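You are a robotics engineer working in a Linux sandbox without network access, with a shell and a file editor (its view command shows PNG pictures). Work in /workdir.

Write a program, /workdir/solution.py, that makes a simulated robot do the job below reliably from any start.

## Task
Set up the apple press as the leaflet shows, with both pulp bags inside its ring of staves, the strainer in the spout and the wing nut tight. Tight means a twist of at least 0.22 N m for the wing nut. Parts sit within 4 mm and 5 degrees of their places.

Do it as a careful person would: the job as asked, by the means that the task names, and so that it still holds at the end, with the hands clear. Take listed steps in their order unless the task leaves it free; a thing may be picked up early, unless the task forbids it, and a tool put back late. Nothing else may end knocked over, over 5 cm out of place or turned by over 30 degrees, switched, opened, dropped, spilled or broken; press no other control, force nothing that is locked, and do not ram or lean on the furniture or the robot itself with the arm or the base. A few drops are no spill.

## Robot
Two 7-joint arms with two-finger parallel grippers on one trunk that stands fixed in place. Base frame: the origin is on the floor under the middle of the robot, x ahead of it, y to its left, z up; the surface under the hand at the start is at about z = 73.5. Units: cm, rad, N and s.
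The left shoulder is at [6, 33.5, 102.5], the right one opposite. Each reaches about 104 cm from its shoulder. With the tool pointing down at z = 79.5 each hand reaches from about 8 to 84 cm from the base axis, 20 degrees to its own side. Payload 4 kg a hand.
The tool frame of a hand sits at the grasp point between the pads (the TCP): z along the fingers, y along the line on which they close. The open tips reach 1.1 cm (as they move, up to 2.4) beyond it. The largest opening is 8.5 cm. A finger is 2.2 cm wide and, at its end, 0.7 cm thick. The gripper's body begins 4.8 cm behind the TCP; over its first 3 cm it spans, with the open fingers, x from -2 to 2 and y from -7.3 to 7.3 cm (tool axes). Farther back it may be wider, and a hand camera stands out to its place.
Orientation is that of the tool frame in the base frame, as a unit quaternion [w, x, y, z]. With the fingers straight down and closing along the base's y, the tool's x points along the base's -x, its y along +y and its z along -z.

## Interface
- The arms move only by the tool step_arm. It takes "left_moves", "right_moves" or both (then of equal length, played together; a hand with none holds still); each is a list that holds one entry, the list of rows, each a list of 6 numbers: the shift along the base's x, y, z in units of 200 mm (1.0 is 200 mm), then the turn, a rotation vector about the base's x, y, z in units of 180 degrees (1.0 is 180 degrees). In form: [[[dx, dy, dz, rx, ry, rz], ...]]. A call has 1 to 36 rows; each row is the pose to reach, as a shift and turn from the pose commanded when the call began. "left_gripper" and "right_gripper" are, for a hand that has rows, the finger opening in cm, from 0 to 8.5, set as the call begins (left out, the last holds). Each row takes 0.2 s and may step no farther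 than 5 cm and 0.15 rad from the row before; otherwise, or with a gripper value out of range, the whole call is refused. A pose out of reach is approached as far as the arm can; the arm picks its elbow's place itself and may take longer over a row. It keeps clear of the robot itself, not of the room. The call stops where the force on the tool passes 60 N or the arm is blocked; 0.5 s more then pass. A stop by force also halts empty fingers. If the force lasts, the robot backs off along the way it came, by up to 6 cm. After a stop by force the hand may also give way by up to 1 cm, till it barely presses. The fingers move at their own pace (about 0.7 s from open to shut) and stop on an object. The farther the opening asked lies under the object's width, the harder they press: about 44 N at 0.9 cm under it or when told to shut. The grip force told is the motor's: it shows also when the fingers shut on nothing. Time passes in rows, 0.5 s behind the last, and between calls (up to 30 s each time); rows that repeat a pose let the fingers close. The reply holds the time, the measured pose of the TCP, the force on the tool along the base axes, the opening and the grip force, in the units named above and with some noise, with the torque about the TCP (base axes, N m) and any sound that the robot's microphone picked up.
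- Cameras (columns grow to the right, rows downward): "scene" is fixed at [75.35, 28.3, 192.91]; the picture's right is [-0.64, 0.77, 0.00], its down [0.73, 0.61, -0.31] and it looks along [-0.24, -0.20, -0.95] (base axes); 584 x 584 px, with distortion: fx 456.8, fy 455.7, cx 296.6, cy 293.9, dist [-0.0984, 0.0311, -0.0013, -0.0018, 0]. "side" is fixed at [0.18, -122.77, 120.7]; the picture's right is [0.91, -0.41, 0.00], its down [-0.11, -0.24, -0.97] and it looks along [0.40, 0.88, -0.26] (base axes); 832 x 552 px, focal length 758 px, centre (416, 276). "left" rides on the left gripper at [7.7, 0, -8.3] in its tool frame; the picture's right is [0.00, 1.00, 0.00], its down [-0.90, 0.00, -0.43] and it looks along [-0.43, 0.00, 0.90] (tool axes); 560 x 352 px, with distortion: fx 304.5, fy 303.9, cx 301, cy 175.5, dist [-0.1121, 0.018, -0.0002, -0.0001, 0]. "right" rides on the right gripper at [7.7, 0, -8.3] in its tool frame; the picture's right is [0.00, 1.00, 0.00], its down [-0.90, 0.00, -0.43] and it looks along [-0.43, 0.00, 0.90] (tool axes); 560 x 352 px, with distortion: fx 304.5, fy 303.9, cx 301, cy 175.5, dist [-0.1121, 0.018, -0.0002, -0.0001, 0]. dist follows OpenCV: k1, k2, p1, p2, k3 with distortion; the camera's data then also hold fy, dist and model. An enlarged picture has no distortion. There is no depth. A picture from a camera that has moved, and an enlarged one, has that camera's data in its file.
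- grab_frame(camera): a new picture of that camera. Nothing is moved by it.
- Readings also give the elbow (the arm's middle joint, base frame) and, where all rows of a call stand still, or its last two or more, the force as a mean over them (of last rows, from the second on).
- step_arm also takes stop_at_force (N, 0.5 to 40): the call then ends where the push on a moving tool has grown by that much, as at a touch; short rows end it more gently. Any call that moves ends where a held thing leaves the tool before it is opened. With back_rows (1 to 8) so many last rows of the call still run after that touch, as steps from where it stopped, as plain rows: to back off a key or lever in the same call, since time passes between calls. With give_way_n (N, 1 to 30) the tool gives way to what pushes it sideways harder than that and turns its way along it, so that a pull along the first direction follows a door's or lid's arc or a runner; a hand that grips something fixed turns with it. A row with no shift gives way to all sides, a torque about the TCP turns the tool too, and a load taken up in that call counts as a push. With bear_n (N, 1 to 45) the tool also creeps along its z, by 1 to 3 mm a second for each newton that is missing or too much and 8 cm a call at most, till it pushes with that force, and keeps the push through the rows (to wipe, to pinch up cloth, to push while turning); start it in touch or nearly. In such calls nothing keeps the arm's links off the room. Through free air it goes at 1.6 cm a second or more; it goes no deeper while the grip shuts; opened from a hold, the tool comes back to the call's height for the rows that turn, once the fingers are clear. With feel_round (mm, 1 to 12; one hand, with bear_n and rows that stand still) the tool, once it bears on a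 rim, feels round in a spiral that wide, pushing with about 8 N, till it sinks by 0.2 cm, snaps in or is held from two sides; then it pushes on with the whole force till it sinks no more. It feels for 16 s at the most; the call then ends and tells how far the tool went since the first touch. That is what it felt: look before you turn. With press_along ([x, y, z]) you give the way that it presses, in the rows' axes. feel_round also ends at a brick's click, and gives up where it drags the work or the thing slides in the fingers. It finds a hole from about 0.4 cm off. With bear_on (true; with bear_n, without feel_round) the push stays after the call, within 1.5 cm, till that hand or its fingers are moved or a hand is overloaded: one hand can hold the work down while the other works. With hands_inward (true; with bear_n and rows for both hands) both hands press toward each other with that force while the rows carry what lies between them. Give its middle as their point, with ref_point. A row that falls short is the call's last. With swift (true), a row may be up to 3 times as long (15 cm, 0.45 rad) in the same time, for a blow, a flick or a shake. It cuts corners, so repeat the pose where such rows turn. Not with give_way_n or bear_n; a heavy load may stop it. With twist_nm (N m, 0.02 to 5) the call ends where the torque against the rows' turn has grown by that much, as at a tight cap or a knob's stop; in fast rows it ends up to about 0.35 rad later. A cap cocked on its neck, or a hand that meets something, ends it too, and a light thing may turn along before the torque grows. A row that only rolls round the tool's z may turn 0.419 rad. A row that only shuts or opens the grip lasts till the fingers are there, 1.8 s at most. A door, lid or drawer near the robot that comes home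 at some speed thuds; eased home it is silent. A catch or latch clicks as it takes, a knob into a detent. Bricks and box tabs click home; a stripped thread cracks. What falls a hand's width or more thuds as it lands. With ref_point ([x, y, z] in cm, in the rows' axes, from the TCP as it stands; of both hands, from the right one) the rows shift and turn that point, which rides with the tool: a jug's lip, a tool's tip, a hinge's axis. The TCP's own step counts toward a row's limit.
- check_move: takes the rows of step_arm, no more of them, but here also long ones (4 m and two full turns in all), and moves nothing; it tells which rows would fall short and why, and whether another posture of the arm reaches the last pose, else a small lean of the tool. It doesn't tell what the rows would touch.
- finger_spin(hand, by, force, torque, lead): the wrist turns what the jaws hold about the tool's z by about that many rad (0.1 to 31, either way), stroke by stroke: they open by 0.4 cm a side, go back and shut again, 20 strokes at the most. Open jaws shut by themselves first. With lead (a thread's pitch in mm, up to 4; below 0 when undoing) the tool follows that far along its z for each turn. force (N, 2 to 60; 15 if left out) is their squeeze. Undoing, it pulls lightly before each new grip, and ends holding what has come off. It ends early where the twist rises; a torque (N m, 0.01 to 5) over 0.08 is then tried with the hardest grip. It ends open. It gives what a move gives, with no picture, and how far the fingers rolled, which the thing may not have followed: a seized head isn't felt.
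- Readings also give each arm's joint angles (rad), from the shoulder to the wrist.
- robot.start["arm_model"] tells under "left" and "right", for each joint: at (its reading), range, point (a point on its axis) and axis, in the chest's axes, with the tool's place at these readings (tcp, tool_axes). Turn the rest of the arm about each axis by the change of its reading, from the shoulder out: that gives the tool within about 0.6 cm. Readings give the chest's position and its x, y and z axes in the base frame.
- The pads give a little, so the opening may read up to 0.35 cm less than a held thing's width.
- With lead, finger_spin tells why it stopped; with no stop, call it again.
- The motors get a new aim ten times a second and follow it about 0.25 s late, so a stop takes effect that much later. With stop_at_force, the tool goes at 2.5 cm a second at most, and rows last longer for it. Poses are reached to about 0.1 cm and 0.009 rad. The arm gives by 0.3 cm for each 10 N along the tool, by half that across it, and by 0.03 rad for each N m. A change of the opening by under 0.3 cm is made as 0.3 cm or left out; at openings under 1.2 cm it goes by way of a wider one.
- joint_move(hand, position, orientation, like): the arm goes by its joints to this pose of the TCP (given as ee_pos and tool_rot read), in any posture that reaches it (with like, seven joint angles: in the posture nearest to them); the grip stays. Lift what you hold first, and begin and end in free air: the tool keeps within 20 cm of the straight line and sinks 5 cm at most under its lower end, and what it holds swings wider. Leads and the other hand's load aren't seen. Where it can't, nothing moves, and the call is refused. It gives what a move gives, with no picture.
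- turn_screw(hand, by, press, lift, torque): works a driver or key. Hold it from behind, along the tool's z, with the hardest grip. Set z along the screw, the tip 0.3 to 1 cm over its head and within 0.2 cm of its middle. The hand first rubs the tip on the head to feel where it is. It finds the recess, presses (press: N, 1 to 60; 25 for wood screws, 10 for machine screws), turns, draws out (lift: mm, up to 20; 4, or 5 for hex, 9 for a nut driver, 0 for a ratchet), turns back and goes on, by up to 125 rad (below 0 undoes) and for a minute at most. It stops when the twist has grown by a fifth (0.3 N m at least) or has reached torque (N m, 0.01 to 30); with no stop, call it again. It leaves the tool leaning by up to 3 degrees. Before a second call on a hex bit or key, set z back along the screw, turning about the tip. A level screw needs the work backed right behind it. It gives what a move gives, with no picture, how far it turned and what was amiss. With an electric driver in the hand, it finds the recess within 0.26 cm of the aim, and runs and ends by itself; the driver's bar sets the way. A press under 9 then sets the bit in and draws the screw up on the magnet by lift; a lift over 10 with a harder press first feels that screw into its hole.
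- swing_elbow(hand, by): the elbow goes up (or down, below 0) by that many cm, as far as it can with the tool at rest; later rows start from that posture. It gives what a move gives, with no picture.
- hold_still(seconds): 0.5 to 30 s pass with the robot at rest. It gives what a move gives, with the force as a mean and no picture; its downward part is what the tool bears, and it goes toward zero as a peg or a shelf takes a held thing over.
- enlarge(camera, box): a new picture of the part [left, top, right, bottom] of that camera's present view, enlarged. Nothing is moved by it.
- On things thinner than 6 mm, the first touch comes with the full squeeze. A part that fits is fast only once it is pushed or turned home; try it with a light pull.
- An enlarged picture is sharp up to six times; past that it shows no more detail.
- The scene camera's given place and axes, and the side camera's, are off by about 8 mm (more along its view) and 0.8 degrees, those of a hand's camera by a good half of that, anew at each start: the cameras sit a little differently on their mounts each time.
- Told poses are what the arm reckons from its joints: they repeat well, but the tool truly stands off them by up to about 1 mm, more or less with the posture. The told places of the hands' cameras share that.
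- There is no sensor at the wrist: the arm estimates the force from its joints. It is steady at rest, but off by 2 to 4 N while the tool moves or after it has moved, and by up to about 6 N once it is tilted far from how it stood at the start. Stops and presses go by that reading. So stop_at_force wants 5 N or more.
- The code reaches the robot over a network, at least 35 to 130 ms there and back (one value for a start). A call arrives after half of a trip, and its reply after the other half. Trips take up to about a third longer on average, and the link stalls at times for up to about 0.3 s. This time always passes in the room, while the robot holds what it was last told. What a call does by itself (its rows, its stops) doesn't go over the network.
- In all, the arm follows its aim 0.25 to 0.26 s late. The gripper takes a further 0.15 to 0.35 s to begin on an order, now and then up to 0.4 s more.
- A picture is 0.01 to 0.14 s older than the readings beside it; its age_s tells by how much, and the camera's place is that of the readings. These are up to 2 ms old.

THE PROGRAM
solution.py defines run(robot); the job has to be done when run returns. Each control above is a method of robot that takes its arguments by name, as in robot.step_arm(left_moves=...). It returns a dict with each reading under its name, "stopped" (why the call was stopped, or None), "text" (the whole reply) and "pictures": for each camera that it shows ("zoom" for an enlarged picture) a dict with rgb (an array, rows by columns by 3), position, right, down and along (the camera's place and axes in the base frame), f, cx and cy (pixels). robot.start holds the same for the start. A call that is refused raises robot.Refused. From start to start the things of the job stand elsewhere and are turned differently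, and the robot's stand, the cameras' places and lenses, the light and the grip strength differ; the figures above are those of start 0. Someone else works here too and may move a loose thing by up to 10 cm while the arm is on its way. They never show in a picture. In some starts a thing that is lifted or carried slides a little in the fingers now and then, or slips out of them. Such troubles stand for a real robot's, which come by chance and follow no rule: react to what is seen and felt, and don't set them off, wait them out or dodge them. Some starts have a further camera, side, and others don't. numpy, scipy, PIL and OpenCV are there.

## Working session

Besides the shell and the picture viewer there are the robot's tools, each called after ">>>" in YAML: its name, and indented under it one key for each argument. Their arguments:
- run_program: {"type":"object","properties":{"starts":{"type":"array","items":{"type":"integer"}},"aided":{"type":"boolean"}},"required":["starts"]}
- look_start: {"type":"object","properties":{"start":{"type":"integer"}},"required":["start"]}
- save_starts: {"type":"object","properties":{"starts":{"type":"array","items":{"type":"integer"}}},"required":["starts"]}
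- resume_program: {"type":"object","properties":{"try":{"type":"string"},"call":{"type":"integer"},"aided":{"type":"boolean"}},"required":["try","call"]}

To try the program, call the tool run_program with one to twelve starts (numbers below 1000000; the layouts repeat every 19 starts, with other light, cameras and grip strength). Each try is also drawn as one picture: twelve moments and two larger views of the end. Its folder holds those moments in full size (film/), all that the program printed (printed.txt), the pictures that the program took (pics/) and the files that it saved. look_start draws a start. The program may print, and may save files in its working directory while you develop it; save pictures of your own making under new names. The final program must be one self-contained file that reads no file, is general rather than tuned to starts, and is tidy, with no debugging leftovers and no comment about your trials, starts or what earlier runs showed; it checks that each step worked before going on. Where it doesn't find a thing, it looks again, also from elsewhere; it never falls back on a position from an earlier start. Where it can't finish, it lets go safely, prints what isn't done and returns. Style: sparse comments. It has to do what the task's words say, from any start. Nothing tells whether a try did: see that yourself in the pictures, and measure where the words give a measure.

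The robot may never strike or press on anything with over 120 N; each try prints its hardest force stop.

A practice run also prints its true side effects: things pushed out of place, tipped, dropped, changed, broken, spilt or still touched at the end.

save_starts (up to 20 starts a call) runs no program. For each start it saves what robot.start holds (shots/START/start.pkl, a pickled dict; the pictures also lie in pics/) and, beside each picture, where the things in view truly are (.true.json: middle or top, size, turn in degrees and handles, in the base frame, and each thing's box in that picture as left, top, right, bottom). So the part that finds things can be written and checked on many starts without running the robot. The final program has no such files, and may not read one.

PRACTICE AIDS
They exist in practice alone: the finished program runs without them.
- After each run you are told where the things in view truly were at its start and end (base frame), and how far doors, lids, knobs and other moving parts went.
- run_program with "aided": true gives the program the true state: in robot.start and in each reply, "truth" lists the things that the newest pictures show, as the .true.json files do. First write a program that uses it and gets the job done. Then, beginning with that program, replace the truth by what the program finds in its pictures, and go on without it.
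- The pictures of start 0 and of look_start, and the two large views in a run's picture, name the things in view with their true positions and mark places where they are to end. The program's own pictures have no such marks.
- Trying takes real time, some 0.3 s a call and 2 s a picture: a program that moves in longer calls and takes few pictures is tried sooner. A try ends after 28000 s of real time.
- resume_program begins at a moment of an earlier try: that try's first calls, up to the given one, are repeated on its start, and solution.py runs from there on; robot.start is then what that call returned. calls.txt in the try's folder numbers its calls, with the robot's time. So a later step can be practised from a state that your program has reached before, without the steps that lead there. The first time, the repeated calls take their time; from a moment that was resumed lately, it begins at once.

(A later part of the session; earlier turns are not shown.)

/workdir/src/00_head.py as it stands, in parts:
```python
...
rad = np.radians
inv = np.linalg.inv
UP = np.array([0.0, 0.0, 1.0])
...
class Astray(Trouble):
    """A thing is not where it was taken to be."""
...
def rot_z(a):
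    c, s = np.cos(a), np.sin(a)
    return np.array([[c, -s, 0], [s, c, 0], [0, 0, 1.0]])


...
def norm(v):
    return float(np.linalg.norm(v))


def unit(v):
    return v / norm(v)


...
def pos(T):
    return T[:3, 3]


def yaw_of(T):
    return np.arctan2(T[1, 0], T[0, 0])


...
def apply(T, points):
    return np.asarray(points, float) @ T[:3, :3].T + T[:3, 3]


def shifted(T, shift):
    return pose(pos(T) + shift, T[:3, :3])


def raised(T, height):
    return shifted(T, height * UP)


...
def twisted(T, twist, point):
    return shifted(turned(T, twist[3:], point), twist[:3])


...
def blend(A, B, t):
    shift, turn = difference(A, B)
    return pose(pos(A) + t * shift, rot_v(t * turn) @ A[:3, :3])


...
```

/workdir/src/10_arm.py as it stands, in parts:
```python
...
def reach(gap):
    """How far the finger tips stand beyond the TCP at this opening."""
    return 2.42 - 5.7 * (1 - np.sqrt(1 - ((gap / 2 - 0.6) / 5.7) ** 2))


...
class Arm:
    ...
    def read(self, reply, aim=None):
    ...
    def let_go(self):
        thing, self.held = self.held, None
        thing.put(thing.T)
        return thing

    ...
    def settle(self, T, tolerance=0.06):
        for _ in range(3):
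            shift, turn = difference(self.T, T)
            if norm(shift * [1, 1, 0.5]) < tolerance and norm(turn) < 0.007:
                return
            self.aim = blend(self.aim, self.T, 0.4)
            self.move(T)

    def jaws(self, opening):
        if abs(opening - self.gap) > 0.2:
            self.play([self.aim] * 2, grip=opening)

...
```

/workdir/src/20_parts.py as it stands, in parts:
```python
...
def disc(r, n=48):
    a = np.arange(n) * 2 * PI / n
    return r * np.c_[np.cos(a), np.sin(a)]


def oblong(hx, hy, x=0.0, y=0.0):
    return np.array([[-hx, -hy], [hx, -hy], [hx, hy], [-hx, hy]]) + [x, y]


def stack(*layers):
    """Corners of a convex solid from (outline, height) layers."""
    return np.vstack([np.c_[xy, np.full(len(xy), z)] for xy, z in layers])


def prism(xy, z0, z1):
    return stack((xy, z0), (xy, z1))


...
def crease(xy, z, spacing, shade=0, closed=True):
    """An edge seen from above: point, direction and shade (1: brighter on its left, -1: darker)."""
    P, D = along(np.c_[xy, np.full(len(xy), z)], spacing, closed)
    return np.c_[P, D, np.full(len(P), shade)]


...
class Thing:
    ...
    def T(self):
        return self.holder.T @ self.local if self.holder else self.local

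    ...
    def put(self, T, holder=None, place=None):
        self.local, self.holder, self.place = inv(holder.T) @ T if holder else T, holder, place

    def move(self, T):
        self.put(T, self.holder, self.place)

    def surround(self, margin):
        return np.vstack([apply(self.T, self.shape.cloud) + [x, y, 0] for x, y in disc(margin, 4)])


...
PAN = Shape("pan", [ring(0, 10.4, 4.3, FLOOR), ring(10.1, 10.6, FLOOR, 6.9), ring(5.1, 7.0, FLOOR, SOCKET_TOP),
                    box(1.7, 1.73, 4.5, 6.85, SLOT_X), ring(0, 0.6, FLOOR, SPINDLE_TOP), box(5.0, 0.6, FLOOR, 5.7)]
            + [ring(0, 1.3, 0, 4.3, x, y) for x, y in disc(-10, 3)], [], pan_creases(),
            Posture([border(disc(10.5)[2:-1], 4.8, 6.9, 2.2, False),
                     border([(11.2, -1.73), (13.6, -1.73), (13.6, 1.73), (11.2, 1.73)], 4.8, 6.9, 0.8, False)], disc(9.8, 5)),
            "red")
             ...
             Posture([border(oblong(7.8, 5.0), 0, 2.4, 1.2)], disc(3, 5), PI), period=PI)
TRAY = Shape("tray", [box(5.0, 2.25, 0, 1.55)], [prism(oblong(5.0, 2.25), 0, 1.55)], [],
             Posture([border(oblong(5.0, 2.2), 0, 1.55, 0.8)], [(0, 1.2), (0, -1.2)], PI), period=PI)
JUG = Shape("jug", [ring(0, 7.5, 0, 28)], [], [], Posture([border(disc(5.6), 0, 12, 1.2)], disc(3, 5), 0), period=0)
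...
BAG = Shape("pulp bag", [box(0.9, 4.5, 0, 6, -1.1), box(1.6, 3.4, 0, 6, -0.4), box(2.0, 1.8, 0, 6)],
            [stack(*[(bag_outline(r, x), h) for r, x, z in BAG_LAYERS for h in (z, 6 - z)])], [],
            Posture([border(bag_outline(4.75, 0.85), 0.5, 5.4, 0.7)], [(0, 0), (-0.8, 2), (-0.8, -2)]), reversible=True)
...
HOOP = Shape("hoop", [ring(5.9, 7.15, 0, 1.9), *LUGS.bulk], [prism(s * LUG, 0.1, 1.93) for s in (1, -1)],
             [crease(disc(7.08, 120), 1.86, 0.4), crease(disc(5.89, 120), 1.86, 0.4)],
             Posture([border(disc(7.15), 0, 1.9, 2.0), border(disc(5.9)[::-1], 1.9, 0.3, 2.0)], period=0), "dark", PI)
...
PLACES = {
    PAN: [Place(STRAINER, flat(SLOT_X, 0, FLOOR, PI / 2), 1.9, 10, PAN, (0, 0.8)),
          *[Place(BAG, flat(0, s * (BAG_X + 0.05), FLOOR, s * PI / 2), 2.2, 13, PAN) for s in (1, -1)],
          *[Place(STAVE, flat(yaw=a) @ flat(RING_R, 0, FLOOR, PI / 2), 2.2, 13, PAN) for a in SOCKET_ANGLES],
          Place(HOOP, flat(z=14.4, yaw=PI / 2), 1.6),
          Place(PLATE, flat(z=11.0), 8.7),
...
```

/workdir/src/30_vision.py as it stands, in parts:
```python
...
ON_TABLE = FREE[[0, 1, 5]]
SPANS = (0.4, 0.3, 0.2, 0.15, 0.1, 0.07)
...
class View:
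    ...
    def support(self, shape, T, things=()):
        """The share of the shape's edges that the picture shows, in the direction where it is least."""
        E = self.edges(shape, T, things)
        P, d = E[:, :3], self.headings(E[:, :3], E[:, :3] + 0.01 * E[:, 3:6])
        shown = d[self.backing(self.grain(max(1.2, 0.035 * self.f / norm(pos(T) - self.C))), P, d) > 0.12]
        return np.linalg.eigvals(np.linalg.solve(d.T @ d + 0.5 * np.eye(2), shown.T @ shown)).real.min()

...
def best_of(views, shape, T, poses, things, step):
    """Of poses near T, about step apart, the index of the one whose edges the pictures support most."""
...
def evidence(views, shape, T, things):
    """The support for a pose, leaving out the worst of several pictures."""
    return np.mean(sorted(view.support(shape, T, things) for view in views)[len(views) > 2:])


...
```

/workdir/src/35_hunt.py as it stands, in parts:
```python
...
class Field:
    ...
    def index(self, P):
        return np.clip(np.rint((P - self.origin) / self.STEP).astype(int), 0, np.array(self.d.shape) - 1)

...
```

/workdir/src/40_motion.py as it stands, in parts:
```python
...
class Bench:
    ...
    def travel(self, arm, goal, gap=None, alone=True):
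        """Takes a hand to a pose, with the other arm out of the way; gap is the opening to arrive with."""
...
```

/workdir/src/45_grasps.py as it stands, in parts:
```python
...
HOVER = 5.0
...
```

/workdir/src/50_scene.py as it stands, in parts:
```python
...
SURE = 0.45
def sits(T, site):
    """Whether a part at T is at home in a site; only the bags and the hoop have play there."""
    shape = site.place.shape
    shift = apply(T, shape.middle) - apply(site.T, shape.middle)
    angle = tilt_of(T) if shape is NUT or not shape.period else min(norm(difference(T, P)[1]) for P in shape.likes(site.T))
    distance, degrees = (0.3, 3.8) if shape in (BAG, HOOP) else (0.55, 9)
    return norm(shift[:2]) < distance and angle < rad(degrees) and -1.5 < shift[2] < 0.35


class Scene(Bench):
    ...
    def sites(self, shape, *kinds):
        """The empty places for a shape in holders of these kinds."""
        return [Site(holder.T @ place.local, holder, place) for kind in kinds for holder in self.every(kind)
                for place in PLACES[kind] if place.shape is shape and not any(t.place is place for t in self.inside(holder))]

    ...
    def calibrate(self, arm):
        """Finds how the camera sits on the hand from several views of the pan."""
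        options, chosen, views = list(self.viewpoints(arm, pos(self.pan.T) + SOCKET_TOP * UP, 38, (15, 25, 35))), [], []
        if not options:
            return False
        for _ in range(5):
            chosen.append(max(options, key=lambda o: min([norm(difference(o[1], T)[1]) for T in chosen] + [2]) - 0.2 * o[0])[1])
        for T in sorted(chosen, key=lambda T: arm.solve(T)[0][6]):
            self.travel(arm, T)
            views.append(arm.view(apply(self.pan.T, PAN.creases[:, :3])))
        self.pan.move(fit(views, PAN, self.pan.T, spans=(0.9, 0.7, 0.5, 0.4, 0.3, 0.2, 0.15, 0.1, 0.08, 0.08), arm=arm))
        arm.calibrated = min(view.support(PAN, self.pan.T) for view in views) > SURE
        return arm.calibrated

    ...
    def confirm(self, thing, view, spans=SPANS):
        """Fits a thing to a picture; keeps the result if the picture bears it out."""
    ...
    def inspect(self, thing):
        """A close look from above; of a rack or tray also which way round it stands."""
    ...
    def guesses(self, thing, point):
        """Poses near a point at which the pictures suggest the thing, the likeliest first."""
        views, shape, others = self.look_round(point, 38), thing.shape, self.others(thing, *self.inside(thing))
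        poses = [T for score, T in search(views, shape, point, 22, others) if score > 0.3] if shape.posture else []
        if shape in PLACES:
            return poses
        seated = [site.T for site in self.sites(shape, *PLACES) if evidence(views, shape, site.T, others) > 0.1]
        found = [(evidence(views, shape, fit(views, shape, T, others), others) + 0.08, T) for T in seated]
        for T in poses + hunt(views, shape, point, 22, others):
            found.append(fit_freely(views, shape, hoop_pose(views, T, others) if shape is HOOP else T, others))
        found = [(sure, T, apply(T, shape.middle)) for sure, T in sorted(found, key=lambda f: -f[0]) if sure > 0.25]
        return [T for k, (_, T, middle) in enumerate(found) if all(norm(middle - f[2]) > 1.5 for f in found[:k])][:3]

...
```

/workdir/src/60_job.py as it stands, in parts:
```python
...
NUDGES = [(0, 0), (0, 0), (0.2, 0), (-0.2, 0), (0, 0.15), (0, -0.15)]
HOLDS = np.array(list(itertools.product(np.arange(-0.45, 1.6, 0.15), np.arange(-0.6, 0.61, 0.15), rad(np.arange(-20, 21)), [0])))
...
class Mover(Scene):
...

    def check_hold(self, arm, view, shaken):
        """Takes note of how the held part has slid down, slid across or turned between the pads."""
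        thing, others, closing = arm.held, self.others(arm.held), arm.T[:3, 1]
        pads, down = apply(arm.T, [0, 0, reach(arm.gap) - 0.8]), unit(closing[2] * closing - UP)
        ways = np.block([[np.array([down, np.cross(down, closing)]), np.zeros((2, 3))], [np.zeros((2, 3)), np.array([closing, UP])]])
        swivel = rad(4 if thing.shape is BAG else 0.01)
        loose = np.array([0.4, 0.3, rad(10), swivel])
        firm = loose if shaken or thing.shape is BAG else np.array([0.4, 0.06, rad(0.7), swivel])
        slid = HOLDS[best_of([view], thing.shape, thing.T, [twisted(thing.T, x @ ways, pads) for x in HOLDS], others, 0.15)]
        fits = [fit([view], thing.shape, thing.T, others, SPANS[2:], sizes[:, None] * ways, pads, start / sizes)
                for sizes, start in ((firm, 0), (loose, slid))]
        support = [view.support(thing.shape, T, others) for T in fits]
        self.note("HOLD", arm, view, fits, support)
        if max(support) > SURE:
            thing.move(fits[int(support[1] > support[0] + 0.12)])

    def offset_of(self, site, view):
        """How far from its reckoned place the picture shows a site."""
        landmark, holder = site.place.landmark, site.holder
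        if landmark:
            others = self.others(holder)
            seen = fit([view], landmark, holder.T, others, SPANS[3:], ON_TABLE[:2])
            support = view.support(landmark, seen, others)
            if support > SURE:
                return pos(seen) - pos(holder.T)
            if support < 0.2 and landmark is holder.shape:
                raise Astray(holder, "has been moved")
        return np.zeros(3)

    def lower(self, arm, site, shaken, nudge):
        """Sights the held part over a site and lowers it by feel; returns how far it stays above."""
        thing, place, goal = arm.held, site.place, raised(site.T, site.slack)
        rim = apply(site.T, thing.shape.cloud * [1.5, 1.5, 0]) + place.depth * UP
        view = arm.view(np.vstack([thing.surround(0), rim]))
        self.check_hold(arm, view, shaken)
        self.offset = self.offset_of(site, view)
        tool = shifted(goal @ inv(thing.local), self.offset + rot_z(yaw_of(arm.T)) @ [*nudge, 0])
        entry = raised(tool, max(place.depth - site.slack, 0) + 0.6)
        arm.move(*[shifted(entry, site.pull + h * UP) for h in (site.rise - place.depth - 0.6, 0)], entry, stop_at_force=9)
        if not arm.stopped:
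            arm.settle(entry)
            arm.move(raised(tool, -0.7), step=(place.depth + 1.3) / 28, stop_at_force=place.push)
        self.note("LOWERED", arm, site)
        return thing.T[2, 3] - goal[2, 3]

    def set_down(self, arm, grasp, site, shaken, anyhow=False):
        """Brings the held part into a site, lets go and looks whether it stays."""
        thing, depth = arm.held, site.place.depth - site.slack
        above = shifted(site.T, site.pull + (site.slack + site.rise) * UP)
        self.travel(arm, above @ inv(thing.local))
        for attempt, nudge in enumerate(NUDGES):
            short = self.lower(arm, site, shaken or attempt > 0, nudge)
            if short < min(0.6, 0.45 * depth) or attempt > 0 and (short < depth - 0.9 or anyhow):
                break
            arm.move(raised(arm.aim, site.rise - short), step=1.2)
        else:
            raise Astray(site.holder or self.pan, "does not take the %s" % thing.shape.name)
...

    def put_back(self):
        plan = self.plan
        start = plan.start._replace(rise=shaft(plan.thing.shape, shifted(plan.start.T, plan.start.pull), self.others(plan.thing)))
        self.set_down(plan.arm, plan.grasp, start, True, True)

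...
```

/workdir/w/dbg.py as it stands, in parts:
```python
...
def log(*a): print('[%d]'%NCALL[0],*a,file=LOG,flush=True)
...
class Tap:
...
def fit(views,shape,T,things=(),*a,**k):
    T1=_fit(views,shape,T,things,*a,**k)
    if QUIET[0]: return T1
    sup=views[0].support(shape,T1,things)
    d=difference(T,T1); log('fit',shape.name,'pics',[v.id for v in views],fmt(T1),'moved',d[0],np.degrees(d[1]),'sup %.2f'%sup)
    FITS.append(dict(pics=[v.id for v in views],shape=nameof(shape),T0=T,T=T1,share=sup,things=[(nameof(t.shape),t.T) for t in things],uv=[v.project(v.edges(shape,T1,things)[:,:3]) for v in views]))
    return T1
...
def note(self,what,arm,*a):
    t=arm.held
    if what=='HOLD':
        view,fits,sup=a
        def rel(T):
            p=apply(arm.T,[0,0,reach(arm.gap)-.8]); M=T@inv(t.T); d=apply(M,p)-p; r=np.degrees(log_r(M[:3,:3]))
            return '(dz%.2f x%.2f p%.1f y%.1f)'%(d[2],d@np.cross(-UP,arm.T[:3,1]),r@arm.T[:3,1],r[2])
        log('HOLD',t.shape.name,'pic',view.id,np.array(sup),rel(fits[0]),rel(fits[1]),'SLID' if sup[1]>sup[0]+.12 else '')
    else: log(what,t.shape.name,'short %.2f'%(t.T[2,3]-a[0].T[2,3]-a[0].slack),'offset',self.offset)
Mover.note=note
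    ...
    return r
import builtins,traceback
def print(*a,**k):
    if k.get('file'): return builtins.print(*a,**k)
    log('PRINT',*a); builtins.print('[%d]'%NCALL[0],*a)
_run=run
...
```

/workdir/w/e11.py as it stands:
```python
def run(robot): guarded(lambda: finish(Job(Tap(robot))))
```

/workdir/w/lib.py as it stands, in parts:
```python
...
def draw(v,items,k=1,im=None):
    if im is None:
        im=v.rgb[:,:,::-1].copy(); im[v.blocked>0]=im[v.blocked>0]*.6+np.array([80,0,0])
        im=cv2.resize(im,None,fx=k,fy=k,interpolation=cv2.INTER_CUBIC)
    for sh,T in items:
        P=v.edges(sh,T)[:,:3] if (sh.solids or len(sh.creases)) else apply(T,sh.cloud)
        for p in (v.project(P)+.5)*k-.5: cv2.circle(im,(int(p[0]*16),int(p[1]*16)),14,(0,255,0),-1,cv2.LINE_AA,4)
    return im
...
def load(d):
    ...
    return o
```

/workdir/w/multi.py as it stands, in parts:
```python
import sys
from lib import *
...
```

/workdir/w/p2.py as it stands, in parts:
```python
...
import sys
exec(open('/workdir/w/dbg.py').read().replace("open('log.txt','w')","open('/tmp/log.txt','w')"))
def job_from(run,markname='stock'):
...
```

```bash
cd /workdir; grep -n -A32 'PLAN strainer' runs/020_start20/log.txt | cut -c1-210 | head -60; echo; grep -A22 'PLAN pulp' runs/020_start42/log.txt | tail -24 | cut -c1-210; grep -E 'LOCATE|free|search' runs/020_start42/log.txt | cut -c1-200 | tail -22
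```

```text
92:[67] PLAN strainer left cost 0.4 w 2.6 g 2 tray (37.20 34.21 78.85 y-167.7 t10.0) pull [0. 0.] -> pan (45.11 7.98 83.45 y-178.5 t10.0) slack 0
93-[68]   step l 3  t170 [ 53.84 -28.04 101.82] g 8.53 F [-1.   0.2 -0.8] M [-0.13  0.04  0.  ]  
94-[69]   step l 2 {'left_gripper': 3.8} t172 [ 53.85 -28.02 101.85] g 3.76 F [-1.   0.1 -0.8] M [-0.12  0.05 -0.01]  
95-[70]   join l   t180 [ 37.16  34.23 101.86] g 3.76 F [0.4 0.4 0.5] M [0.01 0.07 0.08]  
96-[71]   step l 9  t182 [37.17 34.19 83.82] g 3.76 F [-1.  -0.2 -0.1] M [ 0.04 -0.08  0.18]  
97-[72] fit strainer pics [28] (36.94 34.10 73.90 y-77.8 t0.0) moved [ 0.04 -0.04  0.  ] [ 0.    0.   -0.11] sup 0.99
98-[73]   step l 4 {'stop_at_force': 9} t185 [37.21 34.13 78.84] g 3.76 F [0.6 0.5 0.9] M [-0.16  0.17  0.25]  
99-[74]   step l 2 {'left_gripper': 1.1} t187 [37.21 34.12 78.86] g 2.6 F [0.5 0.5 1.3] M [-0.17  0.13  0.26]  
100-[75]   step l 6  t188 [37.19 34.15 83.86] g 2.6 F [-1.3  0.2 -0.7] M [-0.11 -0.23 -0.22]  
101-[76]   step l 3  t190 [37.27 34.13 86.84] g 2.6 F [-1.   0.4 -0.1] M [-0.06 -0.17 -0.04]  
102-[77]   join l   t193 [45.09  7.98 89.45] g 2.6 F [-0.2  0.5 -0.1] M [-0.01  0.09 -0.05]  
103-[78] fit strainer pics [29] (44.86 7.98 84.46 y-88.3 t0.5) moved [ 0.03  0.   -0.03] [ 0.01 -0.32 -0.  ] sup 0.80
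104-[78] fit strainer pics [29] (44.86 7.98 84.48 y-88.3 t0.7) moved [ 0.03  0.   -0.01] [ 0.02 -0.56 -0.  ] sup 0.88
105-[78] HOLD strainer pic 29 [0.8  0.88] (dz-0.03 x0.01 p-0.3 y-0.0) (dz-0.01 x-0.01 p-0.6 y-0.0) 
106-[78] fit pan pics [29] (56.76 8.18 73.50 y-178.5 t0.0) moved [-0.03 -0.09  0.  ] [0. 0. 0.] sup 0.20
107-[79]   step l 5 {'stop_at_force': 9} t196 [45.1   7.99 85.97] g 2.6 F [-0.2  0.6 -0.1] M [-0.06  0.07  0.32]  
108-[80]   step l 2  t197 [45.11  8.   85.99] g 2.6 F [-0.4  0.6 -0.2] M [-0.2   0.07  0.09]  
109-[81]   step l 2  t198 [45.08  7.94 85.94] g 2.6 F [-0.3  0.1  0.1] M [ 0.   -0.04  0.1 ]  
110-[82]   step l 30 {'stop_at_force': 10} t201 [45.04  8.   85.34] g 2.6 F [-0.3  0.4  1.3] M [-0.05 -0.01  0.18] stopped in row 12 (left hand): the force on the tool changed by as much as was asked; the comma
111-[82] LOWERED strainer short 1.85 offset [0. 0. 0.]
112-[83]   step l 5  t203 [45.05  8.02 89.47] g 2.6 F [-0.8  0.2 -0.3] M [ 0.   -0.03 -0.16]  
113-[84] fit strainer pics [30] (44.79 8.01 84.49 y-88.6 t0.3) moved [0.01 0.   0.01] [ 0.01 -0.23 -0.  ] sup 0.95
114-[84] fit strainer pics [30] (44.79 8.01 84.49 y-88.6 t0.3) moved [0.01 0.   0.01] [ 0.01 -0.23 -0.  ] sup 0.95
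115-[84] HOLD strainer pic 30 [0.95 0.95] (dz0.01 x-0.01 p-0.2 y-0.0) (dz0.01 x-0.01 p-0.2 y-0.0) 
116-[84] fit pan pics [30] (56.79 8.20 73.50 y-178.5 t0.0) moved [-0.01 -0.08  0.  ] [0. 0. 0.] sup 0.18
117-[84] PRINT Trouble: the pan has been moved
118-[85]   join l   t206 [37.11 34.21 87.92] g 2.6 F [-0.3 -0.2 -0.9] M [ 0.08 -0.16  0.09]  
119-[86]   step l 3  t207 [37.18 34.2  84.89] g 2.6 F [0.1 0.5 0. ] M [-0.26 -0.14  0.02]  
120-[87] fit strainer pics [31] (36.88 34.15 79.92 y-77.9 t0.3) moved [-0. -0.  0.] [ 0.   -0.02 -0.  ] sup 0.85
121-[87] fit strainer pics [31] (36.88 34.15 79.92 y-77.9 t0.3) moved [-0. -0.  0.] [ 0.   -0.02 -0.  ] sup 0.85
122-[87] HOLD strainer pic 31 [0.85 0.85] (dz0.00 x-0.00 p-0.0 y-0.0) (dz0.00 x-0.00 p-0.0 y-0.0) 
123-[87] fit tray pics [31] (37.44 31.66 73.50 y102.3 t0.0) moved [ 0.01 -0.04  0.  ] [0. 0. 0.] sup 0.00
124-[87] PRINT Trouble: the tray has been moved

[100] MARK c100
[100] PLAN pulp bag left cost 1.6 w 3.9 g 13 table (35.82 54.18 79.82 y90.8 t20.0) pull [0. 0.] -> pan (48.45 15.33 84.82 y178.8 t20.0) slack 0
[101]   step l 5  t243 [48.22  9.55 99.89] g 4.24 F [ 1.2  1.4 -0.8] M [-0.01  0.19 -0.22]  
[102]   step l 2 {'left_gripper': 5.6} t245 [48.24  9.56 99.78] g 5.65 F [ 1.5  1.1 -0.6] M [-0.02  0.28 -0.09]  
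[103]   join l   t253 [35.8  54.16 99.81] g 5.65 F [1.1 0.3 2. ] M [ 0.07 -0.01 -0.05]  
[104]   step l 13  t257 [35.8  54.14 84.82] g 5.65 F [ 2.6 -1.3  0.6] M [0.29 0.16 0.12]  
[105] fit pulp bag pics [34] (35.84 51.44 73.50 y0.6 t0.0) moved [-0.02  0.04  0.  ] [ 0.    0.   -0.21] sup 0.90
[106]   step l 4 {'stop_at_force': 9} t259 [35.83 54.17 79.81] g 5.65 F [0.7 1.7 1.6] M [-0.14  0.03  0.16]  
[107]   step l 2 {'left_gripper': 2.4} t261 [35.8  54.18 79.83] g 3.97 F [0.7 1.5 3.1] M [-0.05  0.07  0.1 ]  
[108]   step l 6  t263 [35.8  54.19 84.88] g 3.97 F [-0.7 -0.8 -2.3] M [ 0.13 -0.3  -0.13]  
[109]   step l 10  t266 [ 35.81  54.21 105.92] g 3.97 F [ 1.  -0.7  0.1] M [ 0.13 -0.02  0.03]  
[110]   join l   t275 [ 48.5   15.35 105.86] g 3.93 F [1.1 2.  0.6] M [-0.3   0.37  0.03]  
[111]   step l 4  t276 [ 48.47  15.32 100.8 ] g 3.93 F [ 1.3  0.6 -0.3] M [-0.07 -0.04 -0.03]  
[112] fit pulp bag pics [35] (51.09 15.27 94.45 y88.7 t1.6) moved [-0.13 -0.   -0.02] [ 0.03  1.61 -0.17] sup 0.73
[112] fit pulp bag pics [35] (51.09 15.27 94.45 y88.7 t1.5) moved [-0.13 -0.   -0.02] [ 0.03  1.53 -0.17] sup 0.73
[112] HOLD pulp bag pic 35 [0.73 0.73] (dz0.04 x0.01 p1.6 y-0.2) (dz0.04 x0.00 p1.5 y-0.2) 
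[112] fit pan pics [35] (51.10 12.35 73.50 y178.8 t0.0) moved [-0.07 -0.07  0.  ] [0. 0. 0.] sup 0.93
[113]   step l 9 {'stop_at_force': 9} t283 [48.28 15.25 87.56] g 3.93 F [ 2.2  1.3 -0.8] M [-0.04  0.34  0.04]  
[114]   step l 2  t284 [48.42 15.31 87.51] g 3.93 F [ 2.5  0.5 -0.6] M [-0.05  0.27 -0.02]  
[115]   step l 2  t285 [48.4  15.2  87.59] g 3.93 F [ 2.4  0.4 -1.3] M [-0.09  0.23 -0.05]  
[116]   step l 2  t286 [48.39 15.2  87.58] g 3.93 F [ 2.3  0.3 -1.4] M [-0.09  0.22 -0.03]  
[117]   step l 30 {'stop_at_force': 13} t293 [48.46 15.38 84.78] g 3.93 F [1.2 2.2 0.7] M [-0.03  0.17  0.02] stopped in row 30 (left hand): the force on the tool changed by as much as was asked; the commanded 
[117] LOWERED pulp bag short 0.02 offset [-0.07 -0.07  0.  ]
[118]   step l 2 {'left_gripper': 4.25} t294 [48.49 15.37 84.78] g 4.28 F [1.4 1.8 0.7] M [-0.12  0.09 -0.05]  
[47] search plate [0, 1] [('0.94', '(58.29 52.68 73.50 y0.0 t0.0)'), ('0.45', '(33.08 51.37 73.50 y0.0 t0.0)'), ('0.30', '(42.70 31.64 73.50 y0.0 t0.0)')]
[47] search tray [0, 1] [('0.99', '(42.29 32.00 73.50 y80.0 t0.0)'), ('0.70', '(40.75 64.59 73.50 y124.2 t0.0)'), ('0.53', '(35.41 51.72 73.50 y91.8 t0.0)')]
[47] search wing nut [0, 1] [('0.97', '(38.45 -8.90 74.90 y-136.8 t90.0)'), ('0.27', '(48.00 0.49 74.90 y-27.0 t90.0)'), ('0.16', '(41.47 13.90 74.90 y51.5 t90.0)')]
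[47] search pulp bag [0, 1] [('1.00', '(41.08 63.87 73.50 y37.5 t0.0)'), ('0.97', '(35.89 51.34 73.50 y0.8 t0.0)'), ('0.50', '(31.59 -52.49 73.50 y-89.7 t0.0)')]
[47] search pulp bag [0, 1] [('0.97', '(35.89 51.34 73.50 y0.8 t0.0)'), ('0.50', '(31.59 -52.49 73.50 y-89.7 t0.0)'), ('0.41', '(31.86 3.53 73.50 y13.8 t0.0)')]
[47] search hoop [0, 1] [('0.62', '(55.51 -29.34 73.50 y0.0 t0.0)'), ('0.31', '(23.86 3.76 73.50 y0.0 t0.0)'), ('0.30', '(22.20 34.13 73.50 y0.0 t0.0)')]
[47] search block [0, 1] [('1.00', '(31.48 3.61 73.50 y0.0 t0.0)'), ('0.41', '(28.69 -53.10 73.50 y0.0 t0.0)'), ('0.24', '(57.25 -52.78 73.50 y0.0 t0.0)')]
[120] LOCATE pulp bag (51.55 15.40 78.50 y86.2 t0.0)
[132] search pulp bag [38, 39] [('0.40', '(33.27 5.22 73.50 y136.0 t0.0)'), ('0.33', '(66.74 -6.86 73.50 y46.0 t0.0)'), ('0.24', '(41.99 -5.53 73.50 y135.0 t0.0)')]
[132] free pulp bag [38, 39, 40, 41] 0.08 [33.28  5.11 76.5 ] tilt 0
[132] free pulp bag [38, 39, 40, 41] 0.12 [66.69 -6.85 76.5 ] tilt 5
[132] free pulp bag [38, 39, 40, 41] 0.49 [42.62 31.08 78.31] tilt 61
[132] free pulp bag [38, 39, 40, 41] 0.49 [41.83 31.65 77.37] tilt 78
[132] free pulp bag [38, 39, 40, 41] 0.61 [51.51 15.59 81.07] tilt 80
[132] free pulp bag [38, 39, 40, 41] 0.50 [42.14 31.61 77.2 ] tilt 85
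[132] free pulp bag [38, 39, 40, 41] 0.47 [51.46  9.87 83.42] tilt 66
[132] free pulp bag [38, 39, 40, 41] 0.41 [50.82  8.91 81.14] tilt 74
[140] free pulp bag [42, 43, 44, 45] 0.41 [51.67 15.54 81.02] tilt 68
[140] free pulp bag [42, 43, 44, 45] 0.43 [51.59 15.6  81.06] tilt 69
[140] free pulp bag [42, 43, 44, 45] 0.40 [51.62 15.35 82.05] tilt 67
[140] free pulp bag [42, 43, 44, 45] 0.51 [51.45 15.55 81.53] tilt 56
[140] LOCATED pulp bag (51.57 13.05 79.87 y84.1 t56.3) [51.45 15.55 81.53] table
```

```bash
cd /workdir; grep -A3 '^\[118\]' runs/020_start42/log.txt | cut -c1-200; grep -E '^\[(12[0-9])\] (fit|PRINT)' runs/020_start42/log.txt | cut -c1-200; cd w; python multi.py 020_start20:28,29,30,31 020_start42:35,36,42,43,44
```

```text
[118]   step l 2 {'left_gripper': 4.25} t294 [48.49 15.37 84.78] g 4.28 F [1.4 1.8 0.7] M [-0.12  0.09 -0.05]  
[119]   step l 6  t296 [48.52 15.37 89.79] g 4.28 F [0.6 1.8 1.1] M [-0.19  0.16 -0.29]  
[120] fit pulp bag pics [36] (51.55 15.40 78.50 y86.2 t0.0) moved [0.32 0.13 0.  ] [ 0.    0.   -2.68] sup 0.95
[120] PRINT Trouble: the pulp bag did not stay in its place
[120] fit pulp bag pics [36] (51.55 15.40 78.50 y86.2 t0.0) moved [0.32 0.13 0.  ] [ 0.    0.   -2.68] sup 0.95
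[120] PRINT Trouble: the pulp bag did not stay in its place
[124] fit pan pics [37] (51.18 12.48 73.50 y179.7 t0.0) moved [0.01 0.06 0.  ] [0.   0.   0.91] sup 0.95
```

View /workdir/w/a.png

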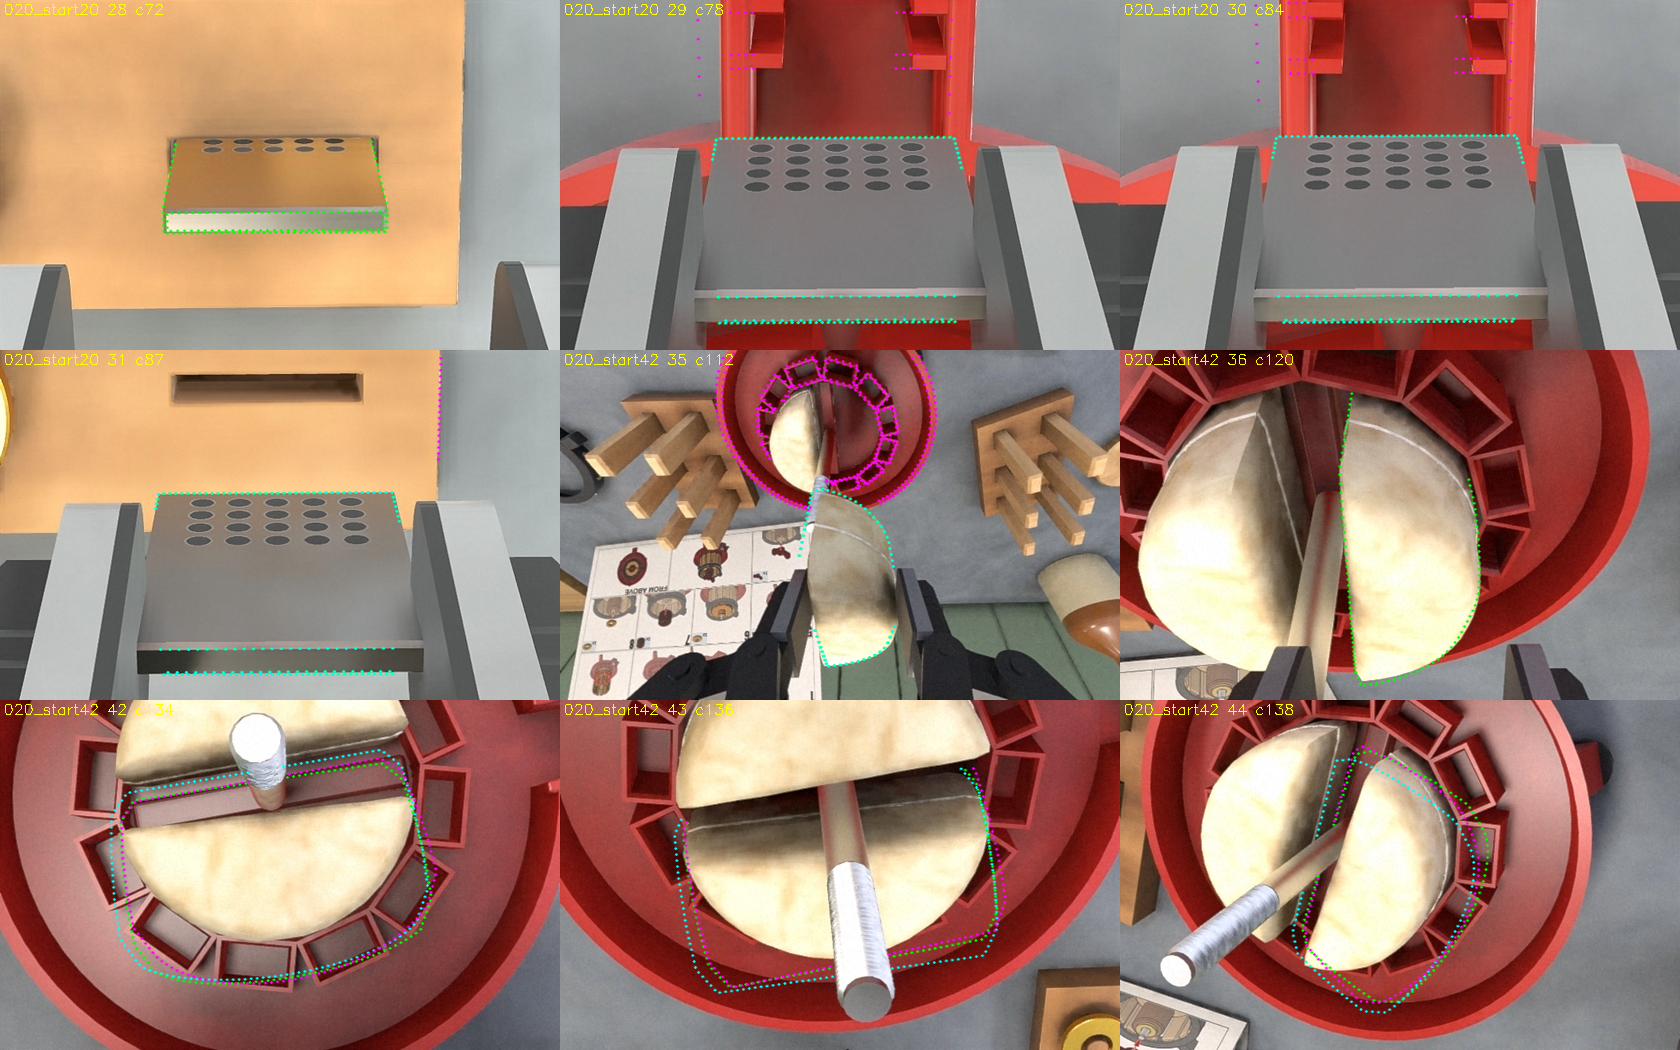

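```bash
cd /workdir; for d in 018_start20 019_start39 020_start20 019_start42 018_start23 020_start42; do echo $d; grep -E 'fit pan|search pan' runs/$d/log.txt | head -6 | cut -c1-170; done; grep -h '"apple press pan"' -A12 shots/1/pics/000_scene.true.json shots/4/pics/000_scene.true.json 2>/dev/null | tr -d ' \n' | cut -c1-600
```

```text
018_start20
[20] search pan [0, 1] [('0.81', '(56.96 8.41 73.50 y180.0 t0.0)')]
[30] fit pan pics [9, 10, 11, 12, 13] (56.79 8.38 73.50 y-179.6 t0.0) moved [-0.17 -0.03  0.  ] [0.   0.   0.41] sup 0.97
[43] fit pan pics [14, 15, 16, 17, 18] (56.78 8.28 73.50 y-179.0 t0.0) moved [-0.01 -0.1   0.  ] [0.   0.   0.63] sup 0.94
[77] fit pan pics [29] (56.79 8.35 73.50 y-179.0 t0.0) moved [0.02 0.06 0.  ] [0. 0. 0.] sup 0.87
[81] fit pan pics [30] (56.79 8.36 73.50 y-179.0 t0.0) moved [0.02 0.08 0.  ] [0. 0. 0.] sup 0.85
[101] fit pan pics [33] (56.79 8.41 73.50 y-179.0 t0.0) moved [0.01 0.13 0.  ] [0. 0. 0.] sup 0.78
019_start39
[22] search pan [0, 1] [('0.91', '(57.34 8.68 73.50 y-178.5 t0.0)')]
[32] fit pan pics [9, 10, 11, 12, 13] (56.86 8.32 73.50 y-178.9 t0.0) moved [-0.48 -0.36  0.  ] [ 0.    0.   -0.42] sup 0.97
[45] fit pan pics [14, 15, 16, 17, 18] (56.85 8.30 73.50 y-179.1 t0.0) moved [-0.02 -0.02  0.  ] [ 0.    0.   -0.15] sup 0.96
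[146] fit pan pics [47] (56.84 8.32 73.50 y-179.1 t0.0) moved [-0.    0.02  0.  ] [0. 0. 0.] sup 0.86
[183] fit pan pics [55] (56.87 8.29 73.50 y-179.1 t0.0) moved [ 0.02 -0.01  0.  ] [0. 0. 0.] sup 0.85
[200] fit pan pics [58] (56.87 8.31 73.50 y-179.1 t0.0) moved [0.03 0.02 0.  ] [0. 0. 0.] sup 0.88
020_start20
[22] search pan [0, 1] [('0.80', '(56.90 8.41 73.50 y180.0 t0.0)')]
[33] fit pan pics [9, 10, 11, 12, 13] (56.79 8.38 73.50 y-179.1 t0.0) moved [-0.11 -0.03  0.  ] [0.   0.   0.92] sup 0.97
[45] fit pan pics [14, 15, 16, 17, 18] (56.80 8.28 73.50 y-178.5 t0.0) moved [ 0.  -0.1  0. ] [0.   0.   0.55] sup 0.95
[78] fit pan pics [29] (56.76 8.18 73.50 y-178.5 t0.0) moved [-0.03 -0.09  0.  ] [0. 0. 0.] sup 0.20
[84] fit pan pics [30] (56.79 8.20 73.50 y-178.5 t0.0) moved [-0.01 -0.08  0.  ] [0. 0. 0.] sup 0.18
019_start42
[22] search pan [0, 1] [('0.73', '(51.19 12.68 73.50 y180.0 t0.0)')]
[34] fit pan pics [9, 10, 11, 12, 13] (51.18 12.47 73.50 y179.4 t0.0) moved [-0.01 -0.21  0.  ] [ 0.    0.   -0.61] sup 0.97
[45] fit pan pics [14, 15, 16, 17, 18] (51.16 12.43 73.50 y179.2 t0.0) moved [-0.02 -0.04  0.  ] [ 0.    0.   -0.21] sup 0.96
018_start23
[22] search pan [0, 1] [('0.71', '(51.36 12.15 73.50 y178.5 t0.0)')]
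[33] fit pan pics [9, 10, 11, 12, 13] (51.16 12.53 73.50 y179.6 t0.0) moved [-0.2   0.37  0.  ] [0.   0.   1.07] sup 0.97
[45] fit pan pics [14, 15, 16, 17, 18] (51.19 12.47 73.50 y179.1 t0.0) moved [ 0.03 -0.06  0.  ] [ 0.    0.   -0.51] sup 0.97
[94] fit pan pics [35] (51.16 12.45 73.50 y179.1 t0.0) moved [-0.03 -0.02  0.  ] [0. 0. 0.] sup 0.73
[111] fit pan pics [38] (51.19 12.48 73.50 y179.1 t0.0) moved [0. 0. 0.] [0. 0. 0.] sup 0.91
[130] fit pan pics [41] (51.15 12.55 73.50 y179.1 t0.0) moved [-0.03  0.08  0.  ] [0. 0. 0.] sup 0.73
020_start42
[21] search pan [0, 1] [('0.72', '(51.18 12.68 73.50 y180.0 t0.0)')]
[33] fit pan pics [9, 10, 11, 12, 13] (51.19 12.49 73.50 y179.7 t0.0) moved [ 0.01 -0.19  0.  ] [ 0.    0.   -0.26] sup 0.97
[47] fit pan pics [14, 15, 16, 17, 18] (51.17 12.42 73.50 y178.8 t0.0) moved [-0.02 -0.07  0.  ] [ 0.   0.  -0.9] sup 0.97
[78] fit pan pics [29] (51.18 12.54 73.50 y178.8 t0.0) moved [0.01 0.11 0.  ] [0. 0. 0.] sup 0.20
[95] fit pan pics [32] (51.12 12.36 73.50 y178.8 t0.0) moved [-0.05 -0.07  0.  ] [0. 0. 0.] sup 0.88
[112] fit pan pics [35] (51.10 12.35 73.50 y178.8 t0.0) moved [-0.07 -0.07  0.  ] [0. 0. 0.] sup 0.93
{"time_s":0.0,"things":[{"name":"applepresspan","centre":[55.6,8.3,83.4],"size":[21.0,24.8,19.7],"yaw":-89.0,"tilt":0,"foot_top_z":[73.5,93.2],"box":[252,246,344,340]},{"name":"beechstave","centre":[49.2,37.0,79.6],"size":[2.2,1.2,11.0],"yaw":-10.0,"tilt":0,"foot_top_z":[74.1,85.1],"box":[214,394,230,408]},{"name":"beechstave","centre":[54.5,36.1,79.6],"size":[2.2,1.2,11.0],"yaw":-10.0,"tilt":0,"foot_top_z":[74.1,85.1],"box":[202,373,219,386]},{"name":"beechstave","centre":[59.8,35.2,79.6],"size":[2.2,1.2,11.0],"yaw":-10.0,"tilt":0,"foot_top_z":[74.1,85.1],"box":[189,353,207,365]},{"name":"bee
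```

```bash
cd /workdir; python - <<'E'
p='src/20_parts.py'; s=open(p).read()
s=s.replace('''[prism(oblong(5.0, 2.25), 0, 1.55)], [],
''','''[prism(oblong(5.0, 2.25), 0, 1.55)], [],
''')
open(p,'w').write(s)
p='src/50_scene.py'; s=open(p).read()
s=s.replace("(0.3, 3.8) if shape in (BAG, HOOP)","(0.35, 4.0) if shape in (BAG, HOOP)")
s=s.replace('''        self.pan.move(fit(views, PAN, self.pan.T, spans=(0.9, 0.7, 0.5, 0.4, 0.3, 0.2, 0.15, 0.1, 0.08, 0.08), arm=arm))
        arm.calibrated = min(view.support(PAN, self.pan.T) for view in views) > SURE
''','''        T = fit(views, PAN, self.pan.T, spans=(0.9, 0.7, 0.5, 0.4, 0.3, 0.2, 0.15, 0.1, 0.08, 0.08), arm=arm)
        self.pan.move(blend(self.pan.T, T, 0.5) if any(a.calibrated for a in self.arms) else T)
        arm.calibrated = min(view.support(PAN, T) for view in views) > SURE
''')
s=s.replace('''        seated = [site.T for site in self.sites(shape, *PLACES) if evidence(views, shape, site.T, others) > 0.1]
        found = [(evidence(views, shape, fit(views, shape, T, others), others) + 0.08, T) for T in seated]
''','''        seated = [fit(views, shape, site.T, others) for site in self.sites(shape, *PLACES) if norm(pos(site.T) - point) < 25]
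        found = [(evidence(views, shape, T, others) + 0.08, T) for T in seated]
''')
open(p,'w').write(s)
p='src/60_job.py'; s=open(p).read()
a=s.index('    def offset_of'); b=s.index('    def put_back')
s=s[:a]+'''    def offset_of(self, site, view):
        """How far from its reckoned place the picture shows a site, or None if it does not show it."""
        landmark, holder = site.place.landmark, site.holder
        if not landmark:
            return np.zeros(3)
        others = self.others(holder)
        seen = fit([view], landmark, holder.T, others, SPANS[1:], ON_TABLE * [1, 1, 1, 1, 1, 0.01], pos(site.T))
        return pos(seen @ inv(holder.T) @ site.T) - pos(site.T) if view.support(landmark, seen, others) > SURE else None

    def lower(self, arm, site, shaken, nudge):
        """Sights the held part over a site and lowers it by feel; returns how far it stays above."""
        thing, place, goal = arm.held, site.place, raised(site.T, site.slack)
        view = arm.view(np.vstack([thing.surround(0), pos(site.T) + stack((disc(3.5, 8), place.depth))]))
        self.check_hold(arm, view, shaken)
        offset = self.offset_of(site, view)
        if offset is None:
            if site.holder not in self.lost and self.offset_of(site._replace(place=place._replace(landmark=site.holder.shape)), arm.view()) is None:
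                raise Astray(site.holder, "has been moved")
            offset = np.zeros(3)
        tool = shifted(goal @ inv(thing.local), offset + rot_z(yaw_of(arm.T)) @ [*nudge, 0])
        entry = raised(tool, max(place.depth - site.slack, 0) + 0.6)
        arm.move(*[shifted(entry, site.pull + h * UP) for h in (site.rise - place.depth - 0.6, 0)], entry, stop_at_force=9)
        if not arm.stopped:
            arm.settle(entry)
            arm.move(raised(tool, -0.7), step=(place.depth + 1.3) / 28, stop_at_force=place.push)
        self.note("LOWERED", arm, site, offset)
        return thing.T[2, 3] - goal[2, 3]

    def set_down(self, arm, grasp, site, shaken, anyhow=False):
        """Brings the held part into a site, lets go and looks whether it stays."""
        thing, depth = arm.held, site.place.depth - site.slack
        above = shifted(site.T, site.pull + (site.slack + site.rise) * UP)
        self.travel(arm, above @ inv(thing.local))
        for attempt, nudge in enumerate(NUDGES):
            short = self.lower(arm, site, shaken or attempt > 0, nudge)
            if short < min(0.6, 0.45 * depth) or attempt > 0 and (short < depth - 0.9 or anyhow):
                break
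            arm.move(raised(arm.aim, site.rise - short), step=1.2)
        else:
            raise Astray(site.holder or self.pan, "does not take the %s" % thing.shape.name)
        arm.let_go().put(site.T, site.holder, site.holder and site.place)
        arm.jaws(grasp.after)
        arm.move(shifted(arm.aim, HOVER * site.way), step=1.2)
        view = arm.view(thing.surround(2))
        if not (self.confirm(thing, view) or self.inspect(thing)):
            raise Astray(thing, "did not stay in its place")
        offset = self.offset_of(site, view)
        if site.holder and not sits(thing.T if offset is None else shifted(thing.T, -offset), site):
            if thing.shape is not BAG:
                raise Astray(thing, "does not sit right")
            thing.put(thing.T)

'''+s[b:]
open(p,'w').write(s)
p='w/dbg.py'; s=open(p).read()
s=s.replace("'offset',self.offset)","'offset',a[1])")
open(p,'w').write(s)
E
cd w; cat > k9.py <<'E'
from lib import *
o=load('020_start20'); v=o['V'](31); f=[f for f in o['fits'] if 31 in f['pics'] and f['shape']=='TRAY'][0]; T=f['T']; 
def back(uv,z):
    d=v.R@np.r_[(np.array(uv)-v.centre)/v.f,1]; P=v.C+d*(z-v.C[2])/d[2]; return apply(inv(T),P)
for uv in [(171,25),(363,24),(174,51),(361,51),(440,100)]: print(back(uv,75.05))
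o=load('020_start42'); v=o['V'](35); im=draw(v,[(BAG,[f for f in o['fits'] if 35 in f['pics']][0]['T'])],3); cv2.imwrite('a.png',im[300:1056,500:1300])
E
python k9.py
```

```text
[1.126 0.182 1.55 ]
[3.89  0.172 1.55 ]
[ 1.16  -0.209  1.55 ]
[ 3.865 -0.233  1.55 ]
[ 5.027 -0.99   1.55 ]
```

View /workdir/w/a.png

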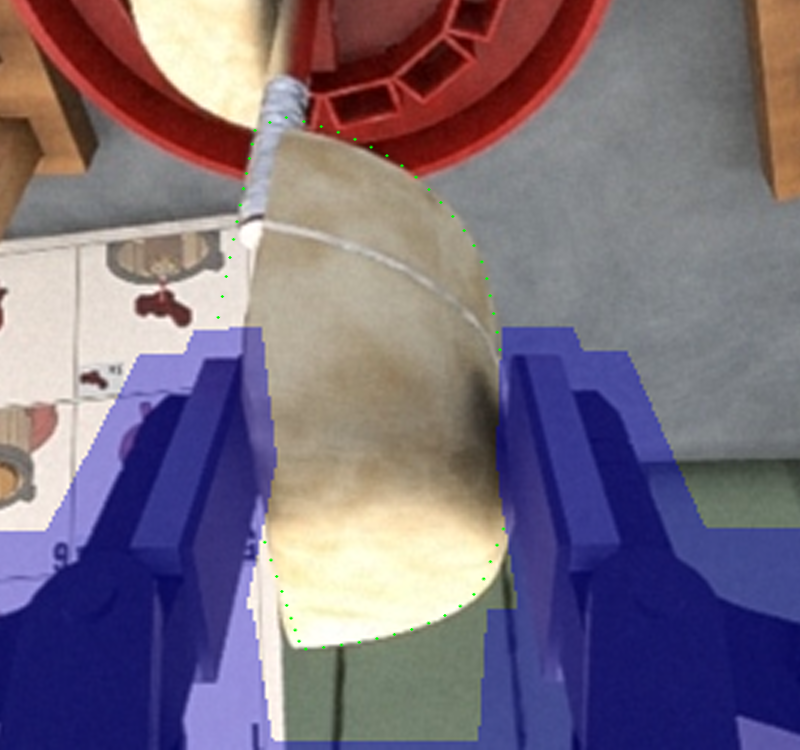

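```bash
cd /workdir; python - <<'E'
p='src/20_parts.py'; s=open(p).read()
s=s.replace('''[prism(oblong(5.0, 2.25), 0, 1.55)], [],
''','''[prism(oblong(5.0, 2.25), 0, 1.55)], [crease(oblong(1.37, 0.2, 2.5), 1.55, 0.15, -1)],
''')
open(p,'w').write(s)
p='src/60_job.py'; s=open(p).read()
a=s.index('    def check_hold'); b=s.index('    def offset_of')
s=s[:a]+'''    def check_hold(self, arm, view, shaken):
        """Takes note of how the held part has slid down, slid across, pitched or swivelled between the pads."""
        thing, others, closing = arm.held, self.others(arm.held), arm.T[:3, 1]
        pads, down = apply(arm.T, [0, 0, reach(arm.gap) - 0.8]), unit(closing[2] * closing - UP)
        ways = np.zeros((4, 6))
        ways[:2, :3], ways[2:, 3:] = (down, np.cross(down, closing)), (closing, UP)
        loose = np.array([0.4, 0.3, rad(10), rad(4 if thing.shape is BAG else 0.01)])
        firm = loose if shaken or thing.shape is BAG else loose * [1, 0.2, 0.07, 1]
        slid = HOLDS[best_of([view], thing.shape, thing.T, [twisted(thing.T, x @ ways, pads) for x in HOLDS], others, 0.15)]
        tries = [(firm, 0), (loose, slid / loose)] + [(loose, [0, 0, 0, s]) for s in (-1.2, 1.2) if thing.shape is BAG]
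        fits = [fit([view], thing.shape, thing.T, others, SPANS[2:], sizes[:, None] * ways, pads, start) for sizes, start in tries]
        support = np.array([view.support(thing.shape, T, others) for T in fits])
        support[0] += 0.1
        self.note("HOLD", arm, view, fits, support)
        if support.max() > SURE + 0.1:
            thing.move(fits[support.argmax()])

'''+s[b:]
open(p,'w').write(s)
p='w/dbg.py'; s=open(p).read()
s=s.replace("rel(fits[0]),rel(fits[1]),'SLID' if sup[1]>sup[0]+.12 else '')","rel(fits[0]),'SLID'+rel(fits[sup.argmax()]) if sup.argmax() else '')")
s=s.replace("    log('PRINT',*a); builtins.print('[%d]'%NCALL[0],*a)","    log('PRINT',*a); NP[0]+=1\n    if NP[0]<12 or 'Trouble' not in str(a[0]): builtins.print('[%d]'%NCALL[0],str(' '.join(map(str,a)))[:110])")
s=s.replace("import builtins,traceback","import builtins,traceback\nNP=[0]")
open(p,'w').write(s)
E
./build.sh w/e11.py
```

```text
(no output)
```

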